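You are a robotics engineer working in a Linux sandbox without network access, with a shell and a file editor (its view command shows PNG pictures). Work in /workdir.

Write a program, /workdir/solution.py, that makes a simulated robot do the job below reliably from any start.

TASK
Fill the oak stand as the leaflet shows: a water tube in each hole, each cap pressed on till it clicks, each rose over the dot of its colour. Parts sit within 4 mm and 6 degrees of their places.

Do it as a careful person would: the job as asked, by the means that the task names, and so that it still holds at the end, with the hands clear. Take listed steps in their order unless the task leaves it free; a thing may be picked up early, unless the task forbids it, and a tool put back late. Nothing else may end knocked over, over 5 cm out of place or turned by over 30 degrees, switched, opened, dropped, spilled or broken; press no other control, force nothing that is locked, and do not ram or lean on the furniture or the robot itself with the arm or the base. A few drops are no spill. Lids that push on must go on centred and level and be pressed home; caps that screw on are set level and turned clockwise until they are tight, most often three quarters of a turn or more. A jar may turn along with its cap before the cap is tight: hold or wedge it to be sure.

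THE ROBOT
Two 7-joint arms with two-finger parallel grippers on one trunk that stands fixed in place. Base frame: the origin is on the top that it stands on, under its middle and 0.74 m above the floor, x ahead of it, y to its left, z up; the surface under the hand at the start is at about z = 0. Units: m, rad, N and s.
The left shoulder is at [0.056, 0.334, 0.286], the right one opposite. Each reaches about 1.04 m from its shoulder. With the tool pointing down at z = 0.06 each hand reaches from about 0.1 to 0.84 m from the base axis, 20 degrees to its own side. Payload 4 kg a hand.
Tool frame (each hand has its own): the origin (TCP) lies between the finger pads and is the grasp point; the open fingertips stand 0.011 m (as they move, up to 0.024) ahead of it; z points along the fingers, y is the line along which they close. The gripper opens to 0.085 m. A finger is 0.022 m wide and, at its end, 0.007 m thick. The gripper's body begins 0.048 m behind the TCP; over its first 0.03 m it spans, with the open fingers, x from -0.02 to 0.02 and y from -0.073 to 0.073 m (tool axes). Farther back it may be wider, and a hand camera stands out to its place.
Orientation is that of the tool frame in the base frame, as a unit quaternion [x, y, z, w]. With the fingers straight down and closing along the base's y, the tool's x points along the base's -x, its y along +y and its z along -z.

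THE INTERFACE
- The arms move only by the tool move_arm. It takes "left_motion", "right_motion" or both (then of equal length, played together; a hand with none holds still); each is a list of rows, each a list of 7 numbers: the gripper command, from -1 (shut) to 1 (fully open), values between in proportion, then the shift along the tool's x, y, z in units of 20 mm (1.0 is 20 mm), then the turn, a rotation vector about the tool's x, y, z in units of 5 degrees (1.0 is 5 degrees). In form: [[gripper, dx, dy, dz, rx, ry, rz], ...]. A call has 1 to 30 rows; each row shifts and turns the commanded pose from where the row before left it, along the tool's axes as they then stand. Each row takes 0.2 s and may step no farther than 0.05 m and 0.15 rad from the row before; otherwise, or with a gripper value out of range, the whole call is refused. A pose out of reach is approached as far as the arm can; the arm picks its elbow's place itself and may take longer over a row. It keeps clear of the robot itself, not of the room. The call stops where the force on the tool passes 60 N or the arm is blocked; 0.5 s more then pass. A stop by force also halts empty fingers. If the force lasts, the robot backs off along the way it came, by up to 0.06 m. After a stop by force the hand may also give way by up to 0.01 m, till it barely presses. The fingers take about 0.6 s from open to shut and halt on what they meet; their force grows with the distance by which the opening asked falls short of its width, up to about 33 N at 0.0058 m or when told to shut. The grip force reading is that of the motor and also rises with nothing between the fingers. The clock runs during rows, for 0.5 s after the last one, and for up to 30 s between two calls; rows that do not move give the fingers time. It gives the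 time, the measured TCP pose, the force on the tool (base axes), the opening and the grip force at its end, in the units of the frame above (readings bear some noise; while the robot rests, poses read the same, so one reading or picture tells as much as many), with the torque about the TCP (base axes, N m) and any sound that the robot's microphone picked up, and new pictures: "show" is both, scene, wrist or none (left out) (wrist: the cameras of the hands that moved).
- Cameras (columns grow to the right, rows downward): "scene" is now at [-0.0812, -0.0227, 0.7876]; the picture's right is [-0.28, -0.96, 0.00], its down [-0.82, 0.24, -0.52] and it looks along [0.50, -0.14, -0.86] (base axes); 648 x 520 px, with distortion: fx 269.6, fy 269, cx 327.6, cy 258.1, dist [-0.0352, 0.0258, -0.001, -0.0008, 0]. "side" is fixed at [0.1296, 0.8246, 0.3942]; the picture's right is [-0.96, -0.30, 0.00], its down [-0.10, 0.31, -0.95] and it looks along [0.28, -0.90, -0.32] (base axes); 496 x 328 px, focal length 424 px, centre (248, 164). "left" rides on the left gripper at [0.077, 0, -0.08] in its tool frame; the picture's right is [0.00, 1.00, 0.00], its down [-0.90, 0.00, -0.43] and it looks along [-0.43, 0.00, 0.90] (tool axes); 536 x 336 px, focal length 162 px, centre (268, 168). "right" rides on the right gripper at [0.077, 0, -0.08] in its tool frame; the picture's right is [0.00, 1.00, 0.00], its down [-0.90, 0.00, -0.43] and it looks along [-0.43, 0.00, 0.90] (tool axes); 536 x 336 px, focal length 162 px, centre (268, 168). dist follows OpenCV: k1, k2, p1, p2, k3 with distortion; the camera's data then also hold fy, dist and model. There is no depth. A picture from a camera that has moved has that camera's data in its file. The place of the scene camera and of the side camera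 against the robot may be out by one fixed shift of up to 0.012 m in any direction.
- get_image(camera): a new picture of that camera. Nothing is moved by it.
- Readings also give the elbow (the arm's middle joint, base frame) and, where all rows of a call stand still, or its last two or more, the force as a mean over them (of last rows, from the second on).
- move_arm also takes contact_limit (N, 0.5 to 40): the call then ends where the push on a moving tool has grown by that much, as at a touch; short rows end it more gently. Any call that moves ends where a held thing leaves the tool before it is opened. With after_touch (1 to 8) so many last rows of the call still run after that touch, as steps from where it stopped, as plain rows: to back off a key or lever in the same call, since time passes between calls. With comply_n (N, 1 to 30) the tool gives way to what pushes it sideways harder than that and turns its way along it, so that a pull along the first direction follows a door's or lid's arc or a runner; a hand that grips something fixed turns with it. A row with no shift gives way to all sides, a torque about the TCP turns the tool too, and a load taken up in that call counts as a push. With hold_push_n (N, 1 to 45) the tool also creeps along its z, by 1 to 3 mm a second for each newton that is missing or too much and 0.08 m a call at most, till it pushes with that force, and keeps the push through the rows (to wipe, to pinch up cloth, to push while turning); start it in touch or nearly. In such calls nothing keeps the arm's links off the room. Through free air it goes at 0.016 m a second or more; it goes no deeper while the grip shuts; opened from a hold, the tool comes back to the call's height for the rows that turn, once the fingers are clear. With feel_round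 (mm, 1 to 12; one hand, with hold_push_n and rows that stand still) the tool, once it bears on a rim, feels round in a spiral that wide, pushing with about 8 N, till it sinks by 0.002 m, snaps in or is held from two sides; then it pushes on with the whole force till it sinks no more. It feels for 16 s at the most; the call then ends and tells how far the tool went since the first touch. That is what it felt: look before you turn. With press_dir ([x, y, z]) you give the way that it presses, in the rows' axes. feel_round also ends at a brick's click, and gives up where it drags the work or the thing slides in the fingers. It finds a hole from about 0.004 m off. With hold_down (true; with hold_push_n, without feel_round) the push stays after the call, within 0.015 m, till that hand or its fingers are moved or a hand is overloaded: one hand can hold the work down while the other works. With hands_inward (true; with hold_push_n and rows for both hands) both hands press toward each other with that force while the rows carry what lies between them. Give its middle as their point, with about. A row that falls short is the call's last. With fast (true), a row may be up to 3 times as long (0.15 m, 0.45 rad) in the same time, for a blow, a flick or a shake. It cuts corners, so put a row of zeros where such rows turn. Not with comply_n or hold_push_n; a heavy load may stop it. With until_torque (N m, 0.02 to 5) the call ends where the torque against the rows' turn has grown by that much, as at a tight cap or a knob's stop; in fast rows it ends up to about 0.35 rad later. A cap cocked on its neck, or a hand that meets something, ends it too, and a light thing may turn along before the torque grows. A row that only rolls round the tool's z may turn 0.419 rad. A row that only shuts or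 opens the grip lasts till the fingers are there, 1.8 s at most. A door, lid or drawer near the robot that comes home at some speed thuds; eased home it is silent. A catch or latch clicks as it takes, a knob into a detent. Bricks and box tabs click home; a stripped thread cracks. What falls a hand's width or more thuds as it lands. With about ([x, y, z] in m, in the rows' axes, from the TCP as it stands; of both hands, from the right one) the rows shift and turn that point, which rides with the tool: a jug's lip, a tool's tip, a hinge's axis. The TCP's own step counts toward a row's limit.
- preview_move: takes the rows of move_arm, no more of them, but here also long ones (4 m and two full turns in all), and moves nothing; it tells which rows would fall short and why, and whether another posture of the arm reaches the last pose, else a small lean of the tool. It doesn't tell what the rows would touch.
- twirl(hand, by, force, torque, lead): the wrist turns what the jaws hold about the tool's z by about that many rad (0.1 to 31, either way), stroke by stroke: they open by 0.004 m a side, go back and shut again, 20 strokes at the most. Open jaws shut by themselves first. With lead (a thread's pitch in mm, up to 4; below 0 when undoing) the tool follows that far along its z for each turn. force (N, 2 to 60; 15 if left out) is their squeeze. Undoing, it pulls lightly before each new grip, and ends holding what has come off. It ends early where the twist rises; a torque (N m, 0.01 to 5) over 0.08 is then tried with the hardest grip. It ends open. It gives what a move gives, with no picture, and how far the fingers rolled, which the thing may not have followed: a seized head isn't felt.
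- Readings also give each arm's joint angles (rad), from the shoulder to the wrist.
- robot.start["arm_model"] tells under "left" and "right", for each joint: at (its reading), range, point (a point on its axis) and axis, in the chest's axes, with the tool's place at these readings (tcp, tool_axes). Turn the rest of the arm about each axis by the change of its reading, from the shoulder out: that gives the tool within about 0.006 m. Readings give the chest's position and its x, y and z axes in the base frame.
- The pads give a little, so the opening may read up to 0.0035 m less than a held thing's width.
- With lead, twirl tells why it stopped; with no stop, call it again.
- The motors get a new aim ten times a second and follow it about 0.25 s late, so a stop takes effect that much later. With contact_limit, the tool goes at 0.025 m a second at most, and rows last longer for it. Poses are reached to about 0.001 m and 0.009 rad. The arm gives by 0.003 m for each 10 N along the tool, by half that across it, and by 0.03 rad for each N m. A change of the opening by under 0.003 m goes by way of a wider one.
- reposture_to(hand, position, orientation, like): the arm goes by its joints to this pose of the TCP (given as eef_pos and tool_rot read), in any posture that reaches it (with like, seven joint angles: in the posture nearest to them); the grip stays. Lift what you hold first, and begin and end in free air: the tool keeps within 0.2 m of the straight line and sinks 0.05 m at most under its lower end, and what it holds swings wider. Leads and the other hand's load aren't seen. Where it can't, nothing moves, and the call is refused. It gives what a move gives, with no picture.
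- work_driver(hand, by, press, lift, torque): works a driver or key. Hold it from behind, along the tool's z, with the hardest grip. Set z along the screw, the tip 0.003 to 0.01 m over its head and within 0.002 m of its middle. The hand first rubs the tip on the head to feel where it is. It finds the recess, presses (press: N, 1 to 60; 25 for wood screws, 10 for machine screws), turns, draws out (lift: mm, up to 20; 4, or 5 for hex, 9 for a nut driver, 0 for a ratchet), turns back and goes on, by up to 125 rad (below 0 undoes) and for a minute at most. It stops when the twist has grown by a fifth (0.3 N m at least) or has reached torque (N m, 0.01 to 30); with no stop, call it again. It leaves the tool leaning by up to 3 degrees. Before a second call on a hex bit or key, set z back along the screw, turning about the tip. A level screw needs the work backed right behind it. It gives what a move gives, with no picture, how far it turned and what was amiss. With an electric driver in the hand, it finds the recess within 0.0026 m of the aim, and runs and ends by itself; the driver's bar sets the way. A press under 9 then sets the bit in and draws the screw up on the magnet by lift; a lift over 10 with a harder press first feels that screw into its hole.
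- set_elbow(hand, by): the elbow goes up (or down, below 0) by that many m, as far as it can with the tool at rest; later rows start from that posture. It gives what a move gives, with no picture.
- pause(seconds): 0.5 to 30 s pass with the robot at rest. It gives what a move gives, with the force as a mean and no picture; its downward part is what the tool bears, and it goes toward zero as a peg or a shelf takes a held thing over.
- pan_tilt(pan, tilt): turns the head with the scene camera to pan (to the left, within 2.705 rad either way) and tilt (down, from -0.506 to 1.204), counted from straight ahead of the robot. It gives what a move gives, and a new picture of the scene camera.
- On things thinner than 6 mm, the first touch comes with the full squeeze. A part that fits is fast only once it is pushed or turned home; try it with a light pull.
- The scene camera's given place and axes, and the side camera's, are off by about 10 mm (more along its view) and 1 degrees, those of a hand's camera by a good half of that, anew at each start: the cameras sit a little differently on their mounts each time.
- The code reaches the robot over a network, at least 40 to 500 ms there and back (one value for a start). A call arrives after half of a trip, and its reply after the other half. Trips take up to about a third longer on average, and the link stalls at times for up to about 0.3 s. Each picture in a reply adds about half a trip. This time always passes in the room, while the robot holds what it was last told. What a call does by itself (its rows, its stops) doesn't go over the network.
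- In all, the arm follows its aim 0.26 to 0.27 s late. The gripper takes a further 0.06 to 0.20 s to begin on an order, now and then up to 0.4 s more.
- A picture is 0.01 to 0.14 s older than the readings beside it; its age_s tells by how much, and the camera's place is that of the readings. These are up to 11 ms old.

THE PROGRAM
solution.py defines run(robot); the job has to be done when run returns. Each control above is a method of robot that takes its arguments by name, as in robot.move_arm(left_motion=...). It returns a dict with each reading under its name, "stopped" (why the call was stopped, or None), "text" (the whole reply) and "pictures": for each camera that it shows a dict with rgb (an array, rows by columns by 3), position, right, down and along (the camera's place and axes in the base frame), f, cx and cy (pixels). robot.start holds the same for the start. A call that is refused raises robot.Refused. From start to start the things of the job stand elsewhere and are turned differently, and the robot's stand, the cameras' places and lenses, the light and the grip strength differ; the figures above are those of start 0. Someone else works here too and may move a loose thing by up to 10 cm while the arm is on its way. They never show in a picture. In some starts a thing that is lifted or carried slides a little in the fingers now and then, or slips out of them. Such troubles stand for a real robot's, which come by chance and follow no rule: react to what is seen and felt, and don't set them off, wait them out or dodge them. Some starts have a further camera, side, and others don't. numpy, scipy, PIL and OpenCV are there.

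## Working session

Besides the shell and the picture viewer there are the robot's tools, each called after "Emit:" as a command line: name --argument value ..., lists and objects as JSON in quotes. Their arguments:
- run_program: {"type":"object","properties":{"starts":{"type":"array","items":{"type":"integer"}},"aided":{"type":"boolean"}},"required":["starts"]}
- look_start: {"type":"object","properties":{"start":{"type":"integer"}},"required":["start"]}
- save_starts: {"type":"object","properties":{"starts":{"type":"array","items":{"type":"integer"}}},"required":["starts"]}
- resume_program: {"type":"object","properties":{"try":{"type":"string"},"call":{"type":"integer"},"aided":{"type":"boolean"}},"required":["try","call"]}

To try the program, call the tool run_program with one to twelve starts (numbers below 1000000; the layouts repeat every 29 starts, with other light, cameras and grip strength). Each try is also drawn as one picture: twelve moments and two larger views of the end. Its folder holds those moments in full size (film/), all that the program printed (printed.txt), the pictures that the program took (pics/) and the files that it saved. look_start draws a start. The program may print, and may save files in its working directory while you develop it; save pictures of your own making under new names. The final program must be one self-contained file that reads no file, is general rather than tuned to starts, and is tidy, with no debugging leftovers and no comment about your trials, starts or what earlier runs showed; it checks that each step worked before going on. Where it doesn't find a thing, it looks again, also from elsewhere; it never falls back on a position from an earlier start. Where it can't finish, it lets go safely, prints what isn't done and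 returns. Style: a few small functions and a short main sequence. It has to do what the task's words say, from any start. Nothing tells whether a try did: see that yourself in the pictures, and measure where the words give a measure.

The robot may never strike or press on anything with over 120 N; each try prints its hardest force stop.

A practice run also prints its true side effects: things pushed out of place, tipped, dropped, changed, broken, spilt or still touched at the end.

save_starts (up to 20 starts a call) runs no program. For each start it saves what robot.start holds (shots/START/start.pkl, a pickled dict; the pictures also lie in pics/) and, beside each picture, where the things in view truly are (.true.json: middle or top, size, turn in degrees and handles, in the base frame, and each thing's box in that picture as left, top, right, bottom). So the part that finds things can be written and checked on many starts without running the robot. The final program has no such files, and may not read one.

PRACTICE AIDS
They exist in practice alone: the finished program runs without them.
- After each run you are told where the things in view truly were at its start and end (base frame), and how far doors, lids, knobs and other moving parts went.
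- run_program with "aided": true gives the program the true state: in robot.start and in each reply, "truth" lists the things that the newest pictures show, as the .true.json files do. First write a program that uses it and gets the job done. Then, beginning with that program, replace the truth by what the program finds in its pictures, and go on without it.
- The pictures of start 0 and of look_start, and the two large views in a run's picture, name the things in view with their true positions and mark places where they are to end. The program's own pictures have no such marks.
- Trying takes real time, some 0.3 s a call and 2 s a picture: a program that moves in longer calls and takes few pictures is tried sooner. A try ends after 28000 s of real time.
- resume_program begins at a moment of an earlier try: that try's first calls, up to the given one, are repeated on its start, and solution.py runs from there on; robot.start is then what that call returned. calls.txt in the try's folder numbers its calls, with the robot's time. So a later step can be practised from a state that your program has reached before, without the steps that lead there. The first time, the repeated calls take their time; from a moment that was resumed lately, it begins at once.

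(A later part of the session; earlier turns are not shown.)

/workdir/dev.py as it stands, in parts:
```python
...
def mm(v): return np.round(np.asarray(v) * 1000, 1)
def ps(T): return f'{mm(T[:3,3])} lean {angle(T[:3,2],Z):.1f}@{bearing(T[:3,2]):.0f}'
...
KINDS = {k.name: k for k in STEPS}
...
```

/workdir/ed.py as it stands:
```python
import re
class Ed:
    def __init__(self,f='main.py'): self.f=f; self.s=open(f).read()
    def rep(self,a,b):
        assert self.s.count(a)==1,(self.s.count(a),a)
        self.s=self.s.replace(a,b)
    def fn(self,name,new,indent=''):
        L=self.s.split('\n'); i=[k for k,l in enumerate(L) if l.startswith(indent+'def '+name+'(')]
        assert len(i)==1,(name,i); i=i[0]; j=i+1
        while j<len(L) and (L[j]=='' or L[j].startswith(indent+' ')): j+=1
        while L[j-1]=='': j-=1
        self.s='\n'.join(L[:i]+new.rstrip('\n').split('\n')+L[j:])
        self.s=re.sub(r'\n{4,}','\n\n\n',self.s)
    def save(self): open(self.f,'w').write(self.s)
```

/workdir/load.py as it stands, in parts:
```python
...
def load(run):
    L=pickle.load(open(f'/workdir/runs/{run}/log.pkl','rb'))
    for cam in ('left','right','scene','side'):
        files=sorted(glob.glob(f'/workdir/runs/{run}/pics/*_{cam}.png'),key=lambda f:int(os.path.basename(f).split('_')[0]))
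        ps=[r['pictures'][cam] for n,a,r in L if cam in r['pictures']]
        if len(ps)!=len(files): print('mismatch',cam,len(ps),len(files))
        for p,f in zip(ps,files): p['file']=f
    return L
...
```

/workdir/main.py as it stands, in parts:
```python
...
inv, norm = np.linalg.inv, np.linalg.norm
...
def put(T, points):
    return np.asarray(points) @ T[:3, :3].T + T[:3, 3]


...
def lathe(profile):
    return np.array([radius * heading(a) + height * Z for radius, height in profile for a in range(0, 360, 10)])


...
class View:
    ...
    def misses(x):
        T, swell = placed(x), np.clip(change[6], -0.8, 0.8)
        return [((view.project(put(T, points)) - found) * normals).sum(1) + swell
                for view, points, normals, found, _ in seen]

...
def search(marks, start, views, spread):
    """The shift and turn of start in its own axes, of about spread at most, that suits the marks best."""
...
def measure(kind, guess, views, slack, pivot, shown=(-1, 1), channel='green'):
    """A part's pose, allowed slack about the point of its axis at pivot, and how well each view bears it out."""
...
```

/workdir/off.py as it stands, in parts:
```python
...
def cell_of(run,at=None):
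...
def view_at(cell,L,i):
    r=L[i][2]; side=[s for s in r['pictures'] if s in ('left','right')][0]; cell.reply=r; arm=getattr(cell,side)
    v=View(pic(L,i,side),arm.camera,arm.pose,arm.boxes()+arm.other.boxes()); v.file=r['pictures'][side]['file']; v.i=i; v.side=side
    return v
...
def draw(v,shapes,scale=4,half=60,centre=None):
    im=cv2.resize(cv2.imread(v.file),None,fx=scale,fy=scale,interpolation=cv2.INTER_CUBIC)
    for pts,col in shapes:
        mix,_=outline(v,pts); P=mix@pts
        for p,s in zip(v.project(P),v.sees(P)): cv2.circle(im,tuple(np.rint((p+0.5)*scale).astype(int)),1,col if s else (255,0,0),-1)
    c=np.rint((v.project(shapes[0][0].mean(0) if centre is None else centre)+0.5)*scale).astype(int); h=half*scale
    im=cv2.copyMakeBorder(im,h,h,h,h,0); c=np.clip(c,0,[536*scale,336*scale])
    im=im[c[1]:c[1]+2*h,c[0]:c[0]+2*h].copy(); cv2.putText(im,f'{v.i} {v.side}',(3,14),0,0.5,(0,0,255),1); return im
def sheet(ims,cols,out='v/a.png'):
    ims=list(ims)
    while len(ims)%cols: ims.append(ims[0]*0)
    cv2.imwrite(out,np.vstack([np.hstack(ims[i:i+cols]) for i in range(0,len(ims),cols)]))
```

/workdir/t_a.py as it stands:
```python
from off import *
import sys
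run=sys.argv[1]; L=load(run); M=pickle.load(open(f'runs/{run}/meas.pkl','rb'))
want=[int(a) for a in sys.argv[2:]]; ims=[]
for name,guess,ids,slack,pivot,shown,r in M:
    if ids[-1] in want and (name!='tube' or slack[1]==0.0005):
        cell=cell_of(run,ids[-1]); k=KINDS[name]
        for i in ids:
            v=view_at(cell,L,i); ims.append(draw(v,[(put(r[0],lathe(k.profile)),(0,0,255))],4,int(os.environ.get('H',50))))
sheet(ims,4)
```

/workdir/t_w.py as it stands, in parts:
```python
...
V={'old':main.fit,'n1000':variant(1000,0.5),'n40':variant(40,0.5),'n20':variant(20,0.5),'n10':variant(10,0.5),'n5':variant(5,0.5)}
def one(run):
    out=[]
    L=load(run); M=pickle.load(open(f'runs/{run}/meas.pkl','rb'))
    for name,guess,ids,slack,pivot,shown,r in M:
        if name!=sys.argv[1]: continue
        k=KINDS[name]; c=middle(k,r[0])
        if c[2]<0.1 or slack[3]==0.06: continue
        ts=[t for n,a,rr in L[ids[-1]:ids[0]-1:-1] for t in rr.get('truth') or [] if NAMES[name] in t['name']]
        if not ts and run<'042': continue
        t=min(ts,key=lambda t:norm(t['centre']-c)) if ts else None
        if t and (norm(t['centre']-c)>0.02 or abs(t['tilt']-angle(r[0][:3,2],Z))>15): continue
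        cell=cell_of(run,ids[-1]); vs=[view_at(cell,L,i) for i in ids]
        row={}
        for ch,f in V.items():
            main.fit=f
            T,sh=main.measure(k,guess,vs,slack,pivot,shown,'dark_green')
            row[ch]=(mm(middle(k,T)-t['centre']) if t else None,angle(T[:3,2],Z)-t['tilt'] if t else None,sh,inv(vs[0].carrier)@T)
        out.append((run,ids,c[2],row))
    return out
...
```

```bash
cd /workdir && H=90 python3 t_a.py 042_start328 276 277 278 279 280 281 290 291 296 297 307 308 2>&1 | tail -20
```

```text
(no output)
```

```bash
cd /workdir && H=55 python3 t_a.py 042_start328 276 279 282 291 294 297 308 311 2>&1 | tail -20
```

```text
(no output)
```

View /workdir/v/a.png

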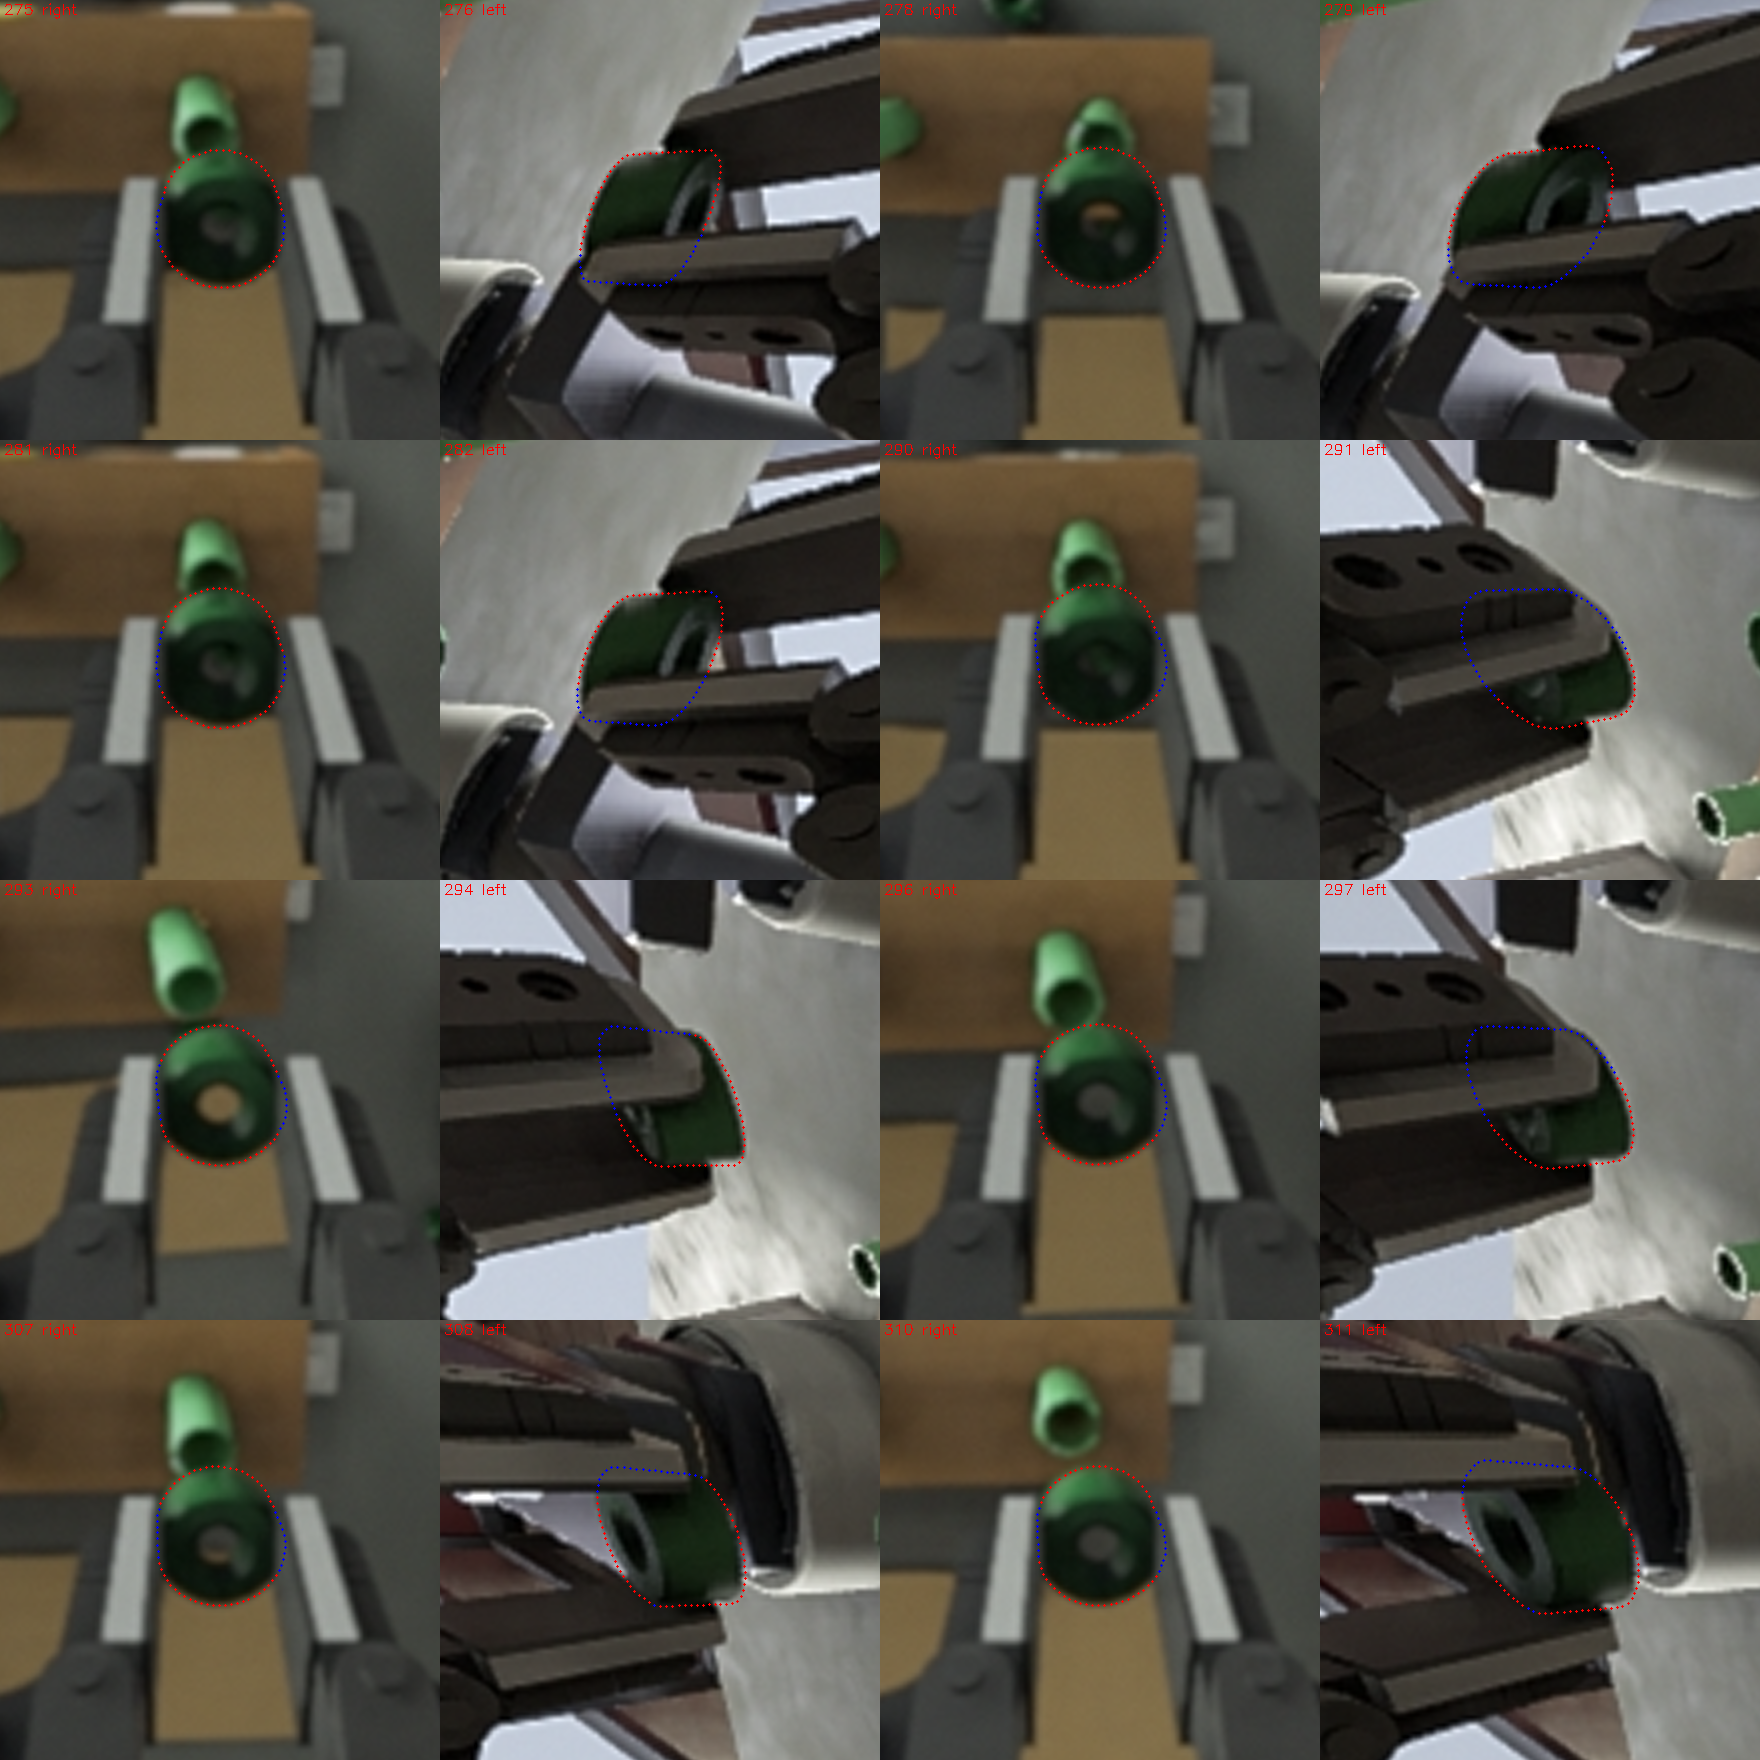

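```bash
cd /workdir && cat > t_x.py <<'E'
from t_w import *
run=sys.argv[1]; L=load(run); M=pickle.load(open(f'runs/{run}/meas.pkl','rb'))
want=[int(a) for a in sys.argv[2:]]; ims=[]
for name,guess,ids,slack,pivot,shown,r in M:
    if ids[-1] in want:
        cell=cell_of(run,ids[-1]); k=KINDS[name]; vs=[view_at(cell,L,i) for i in ids]
        inhand=slack[1] in (0.0005,0.002)
        print(ids,name)
        for ch in ('old','n40','n20','n10'):
            main.fit=V[ch]; T,sh=main.measure(k,guess,vs,slack,pivot,shown,'dark_green' if inhand else 'green')
            H=inv(vs[0].carrier)@T
            print('   ',ch,ps(T),sh,'| hold',mm(put(H,Z*k.grip)),'%.1f'%np.degrees(np.arctan2(H[0,2],-H[2,2])) if inhand else mm(put(T,Z*0.08)))
            if not inhand and ch=='old': ims+=[draw(v,[(put(T,lathe(k.profile)),(0,0,255))],4,55) for v in vs]
sheet(ims,4)
E
python3 t_x.py 042_start328 276 279 282 291 294 297 308 311
```

```text
[275, 276] cap
    old [168.   16.8 137.9] lean 4.9@-150 [0.88 0.74] | hold [-0.1 -0.1 23.3] 19.2
    n40 [168.   16.6 137.8] lean 5.6@-169 [0.89 0.72] | hold [-0.  -0.1 23.4] 20.5
    n20 [168.   16.6 137.8] lean 6.3@-174 [0.89 0.74] | hold [ 0.  -0.1 23.5] 21.2
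    n10 [168.   16.6 137.8] lean 6.8@-177 [0.87 0.72] | hold [ 0.1 -0.  23.5] 21.7
[275, 276] tube
    old [163.5  14.2  13.9] lean 4.5@19 [0.57 1.  ] | hold [-16.9  -0.6  81.6] [169.4  16.3  93.6]
    n40 [164.2  14.7  13.7] lean 3.8@16 [0.56 1.  ] | hold [-16.9  -0.6  81.7] [169.3  16.1  93.6]
    n20 [164.2  14.5  13.4] lean 3.7@14 [0.68 1.  ] | hold [-16.9  -1.   82.1] [169.1  15.7  93.2]
    n10 [164.4  14.5  12.9] lean 2.9@14 [0.62 1.  ] | hold [-16.4  -1.2  82.6] [168.4  15.5  92.8]
[278, 279] cap
    old [171.5  16.2 139.4] lean 10.3@23 [0.91 0.73] | hold [ 0.4 -0.1 22.4] 14.0
    n40 [171.5  16.3 139.3] lean 9.2@18 [0.88 0.75] | hold [ 0.5 -0.1 22.5] 14.7
    n20 [171.4  16.4 139.4] lean 9.4@14 [0.88 0.73] | hold [ 0.5 -0.2 22.4] 14.3
    n10 [171.4  16.5 139.3] lean 7.4@15 [0.79 0.73] | hold [ 0.7 -0.  22.6] 16.3
[278, 279] tube
    old [164.4  14.   12.2] lean 1.9@27 [0.71 0.96] | hold [-19.3   3.   83.2] [166.7  15.2  92.1]
    n40 [164.5  14.1  12.1] lean 1.7@28 [0.71 0.96] | hold [-19.3   3.   83.2] [166.7  15.2  92.1]
    n20 [164.6  14.3  11.9] lean 1.5@21 [0.83 0.96] | hold [-19.3   2.8  83.4] [166.5  15.   91.9]
    n10 [164.8  14.3  12.1] lean 1.5@26 [0.7  0.96] | hold [-19.3   2.9  83.2] [166.6  15.2  92.1]
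[281, 282] cap
    old [167.1  15.5 135.7] lean 0.6@42 [0.95 0.82] | hold [ 0.5 -0.2 22.6] 15.2
    n40 [167.1  15.4 135.7] lean 0.4@133 [0.95 0.82] | hold [ 0.5 -0.2 22.6] 15.9
    n20 [167.2  15.4 135.7] lean 1.0@154 [0.91 0.82] | hold [ 0.6 -0.2 22.6] 16.5
    n10 [167.8  15.5 135.2] lean 5.9@175 [0.89 0.85] | hold [ 0.4 -0.2 23.1] 21.5
[281, 282] tube
    old [163.7  14.2  12.9] lean 3.5@20 [0.64 0.98] | hold [-16.    0.8  79.6] [168.3  15.9  92.8]
    n40 [164.3  14.3  12.9] lean 3.0@22 [0.63 0.98] | hold [-16.    0.8  79.6] [168.2  15.9  92.8]
    n20 [164.4  14.3  12.8] lean 2.9@22 [0.63 0.98] | hold [-16.    0.8  79.7] [168.1  15.8  92.7]
    n10 [164.5  14.2  12.7] lean 2.7@24 [0.61 0.98] | hold [-16.    0.7  79.8] [168.   15.7  92.6]
[290, 291] cap
    old [169.5  16.4 134.9] lean 16.8@28 [0.92 0.71] | hold [ 0.8  0.2 21.9] 3.9
    n40 [169.8  16.9 134.4] lean 12.3@13 [0.92 0.79] | hold [ 0.7  0.1 22.3] 6.8
    n20 [169.6  17.  134.4] lean 12.4@8 [0.88 0.78] | hold [ 0.8  0.2 22.3] 6.5
    n10 [169.4  17.1 134.3] lean 11.0@7 [0.74 0.78] | hold [ 1.1  0.2 22.5] 7.8
[290, 291] tube
    old [164.7  13.1  13.1] lean 3.0@56 [0.38 1.  ] | hold [-13.8   0.9  78.4] [167.   16.7  93. ]
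    n40 [164.9  13.5  13. ] lean 2.7@57 [0.4 1. ] | hold [-13.8   0.9  78.4] [167.   16.6  92.9]
    n20 [164.8  13.6  13. ] lean 2.6@52 [0.38 1.  ] | hold [-13.8   0.8  78.4] [167.   16.5  92.9]
    n10 [164.9  13.7  12.9] lean 2.4@52 [0.4 1. ] | hold [-13.8   0.8  78.5] [167.   16.4  92.8]
[293, 294] cap
    old [165.7  14.1 137. ] lean 4.6@-174 [1.   0.73] | hold [ 0.8  0.1 22.5] 8.2
    n40 [165.3  14.3 137.2] lean 3.3@-174 [1.   0.76] | hold [ 1.   0.4 22.2] 7.0
    n20 [165.2  14.4 137.3] lean 3.1@-176 [1.   0.76] | hold [ 1.1  0.4 22.2] 6.8
    n10 [165.1  14.4 137.4] lean 3.0@-178 [0.9  0.75] | hold [ 1.2  0.5 22.1] 6.7
[293, 294] tube
    old [161.9  10.4  11.4] lean 4.1@53 [0.81 1.  ] | hold [-2.9 -6.3 84.3] [165.4  14.9  91.2]
    n40 [164.8  13.2  11.4] lean 1.1@76 [0.7 1. ] | hold [-3.1 -6.  84.1] [165.2  14.7  91.4]
    n20 [165.   13.4  11.4] lean 0.9@82 [0.67 1.  ] | hold [-3.1 -6.  84.1] [165.2  14.7  91.4]
    n10 [165.1  13.7  11.5] lean 0.6@87 [0.67 1.  ] | hold [-3.2 -6.  84.1] [165.2  14.6  91.4]
[296, 297] cap
    old [167.3  17.6 136.3] lean 8.1@27 [1.   0.53] | hold [ 0.8  0.2 21.9] 3.4
    n40 [167.3  17.7 136.3] lean 7.9@28 [1.   0.53] | hold [ 0.8  0.3 21.9] 3.7
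    n20 [167.2  17.7 136.3] lean 8.4@23 [1.   0.53] | hold [ 0.8  0.3 21.9] 2.9
    n10 [167.1  17.8 136.2] lean 6.7@29 [0.94 0.53] | hold [ 1.1  0.4 22. ] 4.8
[296, 297] tube
    old [160.1   9.2  12.1] lean 6.4@47 [0.57 1.  ] | hold [-7.9 -5.5 82.2] [166.2  15.7  91.6]
    n40 [164.4  13.3  12.1] lean 1.9@55 [0.45 1.  ] | hold [-8.2 -5.1 81.8] [166.   15.5  92. ]
    n20 [164.5  13.4  12.1] lean 1.8@54 [0.48 1.  ] | hold [-8.2 -5.2 81.8] [166.   15.4  92. ]
    n10 [164.8  13.8  12.1] lean 1.4@54 [0.45 1.  ] | hold [-8.2 -5.2 81.8] [166.   15.4  92.1]
[307, 308] cap
    old [164.5  15.8 132.5] lean 2.9@116 [1.   0.81] | hold [ 0.1  0.2 23.1] 9.2
    n40 [164.5  15.6 132.4] lean 4.2@117 [1.  0.8] | hold [ 0.1  0.2 23.1] 9.8
    n20 [164.5  15.5 132.4] lean 4.9@120 [0.92 0.8 ] | hold [ 0.2  0.1 23.1] 10.4
    n10 [164.5  15.4 132.4] lean 5.5@126 [0.9  0.74] | hold [ 0.3  0.1 23.2] 11.1
[307, 308] tube
    old [163.   13.6  14.9] lean 6.4@22 [0.59 1.  ] | hold [-13.2  -0.5  76.3] [171.2  16.9  94.4]
    n40 [164.7  13.9  11.2] lean 1.1@60 [0.55 1.  ] | hold [-8.9 -2.  80.1] [165.5  15.3  91.2]
    n20 [164.8  13.9  11.3] lean 1.1@58 [0.58 1.  ] | hold [-9. -2. 80.] [165.7  15.2  91.3]
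    n10 [164.9  14.   11.5] lean 1.0@58 [0.55 1.  ] | hold [-9.1 -2.  79.8] [165.7  15.2  91.5]
[310, 311] cap
    old [175.9  19.  139.2] lean 7.0@19 [0.98 0.68] | hold [ 0.2  0.3 22.9] 8.4
    n40 [175.9  19.  139.2] lean 6.6@21 [1.   0.68] | hold [ 0.2  0.3 22.9] 8.9
    n20 [175.9  19.  139.2] lean 6.1@23 [1.   0.68] | hold [ 0.3  0.3 23. ] 9.4
    n10 [175.9  19.  139.1] lean 5.3@27 [1.   0.65] | hold [ 0.4  0.3 23. ] 10.4
[310, 311] tube
    old [164.6  13.9  11.7] lean 1.9@39 [0.76 1.  ] | hold [-6.4 -5.4 87.3] [166.6  15.6  91.6]
    n40 [164.7  14.1  11.7] lean 1.7@38 [0.76 1.  ] | hold [-6.5 -5.4 87.2] [166.6  15.5  91.7]
    n20 [164.8  14.2  11.8] lean 1.6@34 [0.76 1.  ] | hold [-6.5 -5.4 87.2] [166.6  15.5  91.7]
    n10 [164.8  14.2  11.8] lean 1.6@34 [0.76 1.  ] | hold [-6.5 -5.4 87.1] [166.7  15.5  91.8]
```

View /workdir/v/a.png

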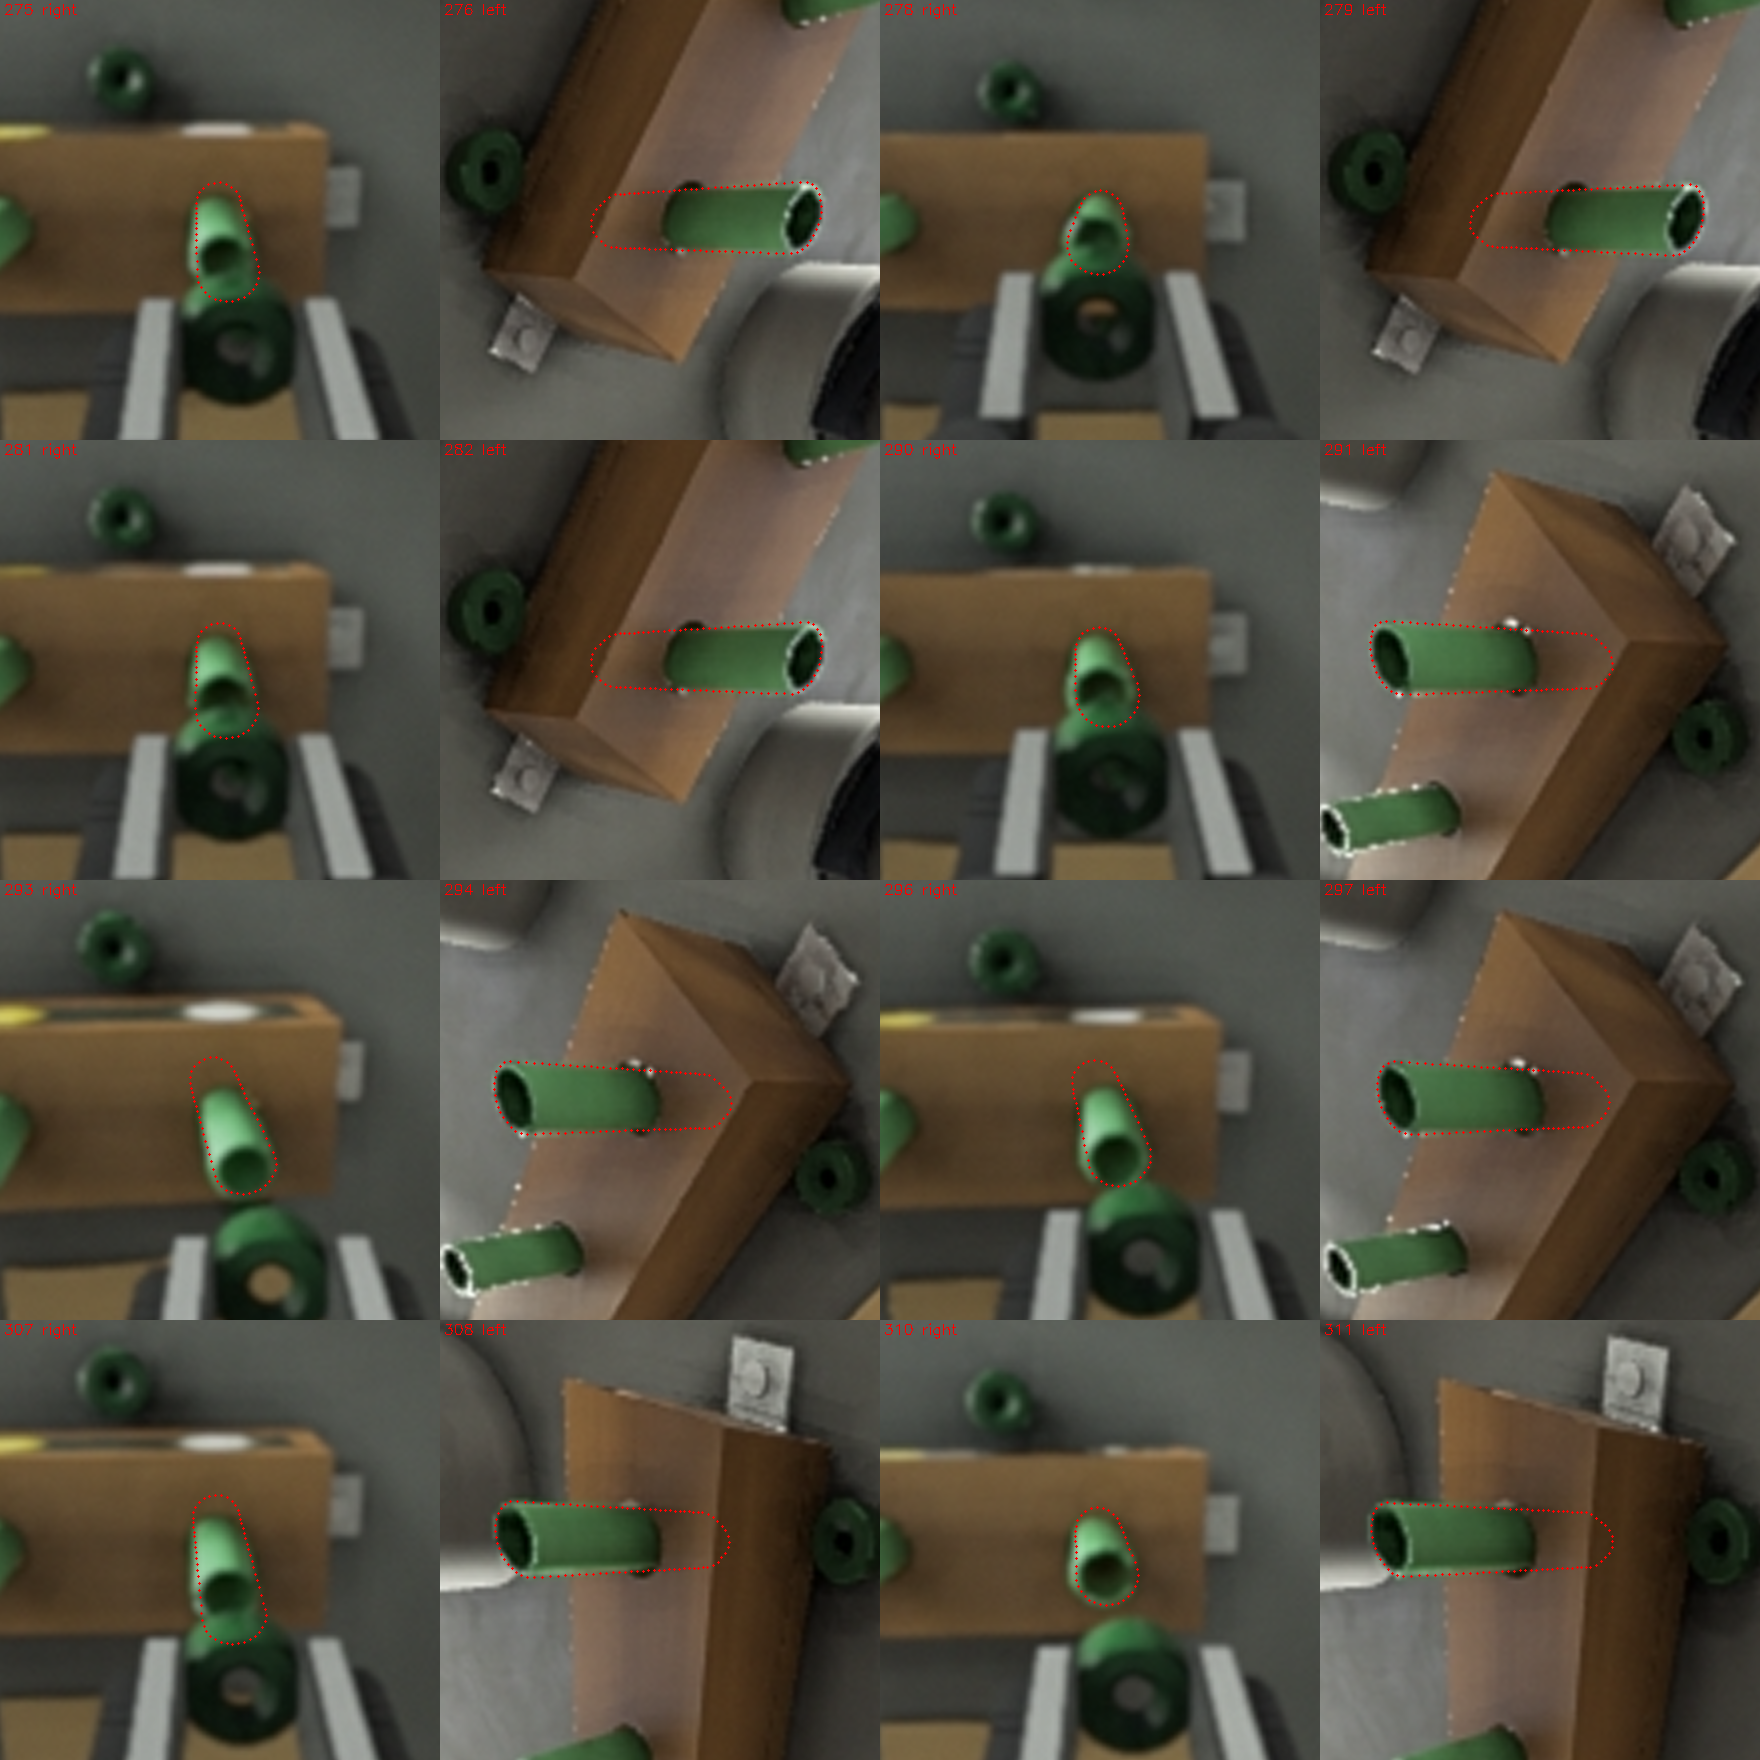

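```bash
cd /workdir && python3 - <<'E'
import re,os
for kind in ('cap','tube','rose'):
  out=[]
  for run in sorted(os.listdir('runs')):
    f=f'runs/{run}/out.txt'
    if not os.path.exists(f): continue
    first=False
    for l in open(f):
        if 'carried' in l: first=True
        m=re.search(r'measure (\w+) .*moved \[(.*?)\] turned (\S+) .*true tilt (\d+)',l)
        if first and 'measure' in l:
            first=False
            if m and m.group(1)==kind: out.append((int(m.group(4)),float(m.group(3)),run[:12],m.group(2)))
  import numpy as np
  print(kind,len(out),np.bincount([min(o[0],20) for o in out]),[o for o in out if o[0]>3][:30])
E
```

```text
cap 104 [47 22 10  6  2  0  0  0  0  0  0  0  1  2  0  0  1  1  0  0 12] [(179, 7.7, '020_start0', ' 5.5  0.1 -6.4'), (177, 4.4, '020_start0', '-0.7 -0.1 -0. '), (180, 4.2, '020_start0', '-0.5 -0.2  0.2'), (179, 5.1, '020_start0', '-0.8 -0.1  0.6'), (180, 1.3, '020_start0', '-1.1 -0.1  1.3'), (180, 8.4, '020_start0', ' 5.3  0.  -8.1'), (180, 1.4, '020_start0', '-1.5 -0.3  1.9'), (180, 5.4, '020_start0', '-0.2 -0.3 -0.3'), (180, 4.9, '020_start0', '-1.  -0.2  0.8'), (179, 29.7, '020_start0', ' 1.8  0.2 -4.8'), (180, 49.4, '020_start0', ' -0.    0.2 -11.4'), (12, 9.8, '025_start1', '-0.1 -0.4  2.7'), (16, 15.9, '025_start1', '-0.5 -0.1  2.1'), (90, 6.3, '037_start2', '-3.8 -0.3  5. '), (13, 4.2, '037_start9', ' 1.  -0.2 -4.8'), (4, 1.5, '038_start26', ' 0.9 -0.4  0.9'), (4, 4.9, '038_start9', '0.5 0.8 1.4'), (17, 15.8, '039_start4', '-1.7 -0.4  2.9'), (13, 14.9, '041_start20', '-0.6  0.1  2.7')]
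tube 117 [76 39  0  0  0  1  0  0  0  0  0  0  0  0  0  0  0  0  0  0  1] [(179, 0.5, '039_start4', ' 0.4 -0.4  2.5'), (5, 2.5, '039_start4', ' 4.  -0.  -1.4')]
rose 55 [17 25  2  4  4  0  0  0  2  0  0  0  1] [(4, 3.9, '022_start14', '-6.9  0.  -0.4'), (4, 3.2, '022_start14', ' 1.  -0.6 -0.9'), (4, 3.5, '023_start14', ' 1.6 -0.8 -1.3'), (4, 3.1, '025_start15', ' 0.8 -0.5 -0.6'), (8, 8.7, '036_start21', ' 1.2 -0.8 -0.7'), (8, 7.7, '036_start8', ' 1.7  1.  -0.3'), (12, 12.2, '038_start9', '2.7 0.5 0.3')]
```

```bash
cd /workdir && cat t_cal.py t_c.py; python3 - <<'E'
from ed import Ed
e=Ed()
e.rep("""        x = least_squares(lambda x: np.concatenate(misses(x) + [x / 2]), x, loss='cauchy', f_scale=reach / 5,
                          max_nfev=12).x
""","""        x = least_squares(lambda x: np.concatenate([tamed(miss, reach / 5, votes) for miss in misses(x)] + [x / 2]), x,
                          max_nfev=12).x
""")
e.rep("""def fit(shape, start, views, slack, shown=(-1, 1), first_try=np.zeros(6), channel='green', reaches=(4, 3, 2, 2),
        contrast=4, cameras=()):""","""def tamed(misses, scale, votes):
    \"\"\"One view's misses, shrunk so that the large ones count little and all of them no more than so many.\"\"\"
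    return np.sign(misses) * scale * np.sqrt(np.log1p((misses / scale) ** 2) * votes / max(len(misses), votes))


def fit(shape, start, views, slack, shown=(-1, 1), first_try=np.zeros(6), channel='green', reaches=(4, 3, 2, 2),
        contrast=4, votes=30, cameras=()):""")
e.rep("""contrast=12,
""","""contrast=12, votes=500,
""")
e.save()
E
grep -n "votes" main.py | awk '{print length($0)": "$0}'
```

```text
from off import *
import sys
run=sys.argv[1]
L=load(run); cell=cell_of(run)
S=pickle.load(open(f'runs/{run}/states.pkl','rb'))
idx=looks(L,1,min(S))
ims=[]
for i in idx:
    v=view_at(cell,L,i)
    im=cv2.imread(v.file)
    pts=put(cell.stand,corners(STAND)-Z*STAND[2]/2)
    top=put(cell.stand,[[x*0.03,y*0.18,0] for x,y in((-1,-1),(-1,1),(1,1),(1,-1))])
    P=v.project(top)
    cv2.polylines(im,[np.rint(P*16).astype(np.int32)],True,(0,0,255),1,cv2.LINE_AA,4)
    cv2.putText(im,f'{i} {v.side}',(3,14),0,0.5,(0,0,255),1)
    ims.append(im)
print(idx)
sheet(ims[:3]+ims[12:],3)
from off import *
import sys,os,main,importlib.util
from multiprocessing import Pool
sp=importlib.util.spec_from_file_location('old','old/main_041.py'); old=importlib.util.module_from_spec(sp); sp.loader.exec_module(old)
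def one(run):
    out=[]
    L=load(run); M=pickle.load(open(f'runs/{run}/meas.pkl','rb'))
    for name,guess,ids,slack,pivot,shown,r in M:
        k=KINDS[name]; c=middle(k,r[0])
        if c[2]>0.1: continue
        ts=[t for n,a,rr in L[ids[-1]:ids[0]-1:-1] for t in rr.get('truth') or [] if NAMES[name] in t['name']]
        if not ts: continue
        t=min(ts,key=lambda t:norm(t['centre']-c))
        cell=cell_of(run,ids[-1]); vs=[view_at(cell,L,i) for i in ids]
        a=old.measure(getattr(old,name.upper()),guess,vs,slack,pivot,shown); b=measure(k,guess,vs,slack,pivot,shown)
        if abs(a[1]-b[1]).max()>0.08: print(run,ids,name,mm(middle(k,a[0])-t['centre']),a[1],mm(middle(k,b[0])-t['centre']),b[1],flush=True)
if __name__=='__main__':
    run='041_start20'; L=load(run)
    for i in (1013,1014):
        cell=cell_of(run,i); v=view_at(cell,L,i)
        print([ (h,seated_pose(cell,CAP,h,[v])[1]) for h in range(5)])
    runs=[r for r in sorted(os.listdir('runs')) if r>='036' and os.path.exists(f'runs/{r}/meas.pkl')]
    with Pool(2) as p: p.map(one,runs,1)
36: 277:def tamed(misses, scale, votes):
115: 279:    return np.sign(misses) * scale * np.sqrt(np.log1p((misses / scale) ** 2) * votes / max(len(misses), votes))
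46: 283:        contrast=4, votes=30, cameras=()):
123: 313:        x = least_squares(lambda x: np.concatenate([tamed(miss, reach / 5, votes) for miss in misses(x)] + [x / 2]), x,
113: 734:                             (-1e-4, 1), channel='wood', reaches=(12, 8, 5, 3, 2, 2), contrast=12, votes=500,
```

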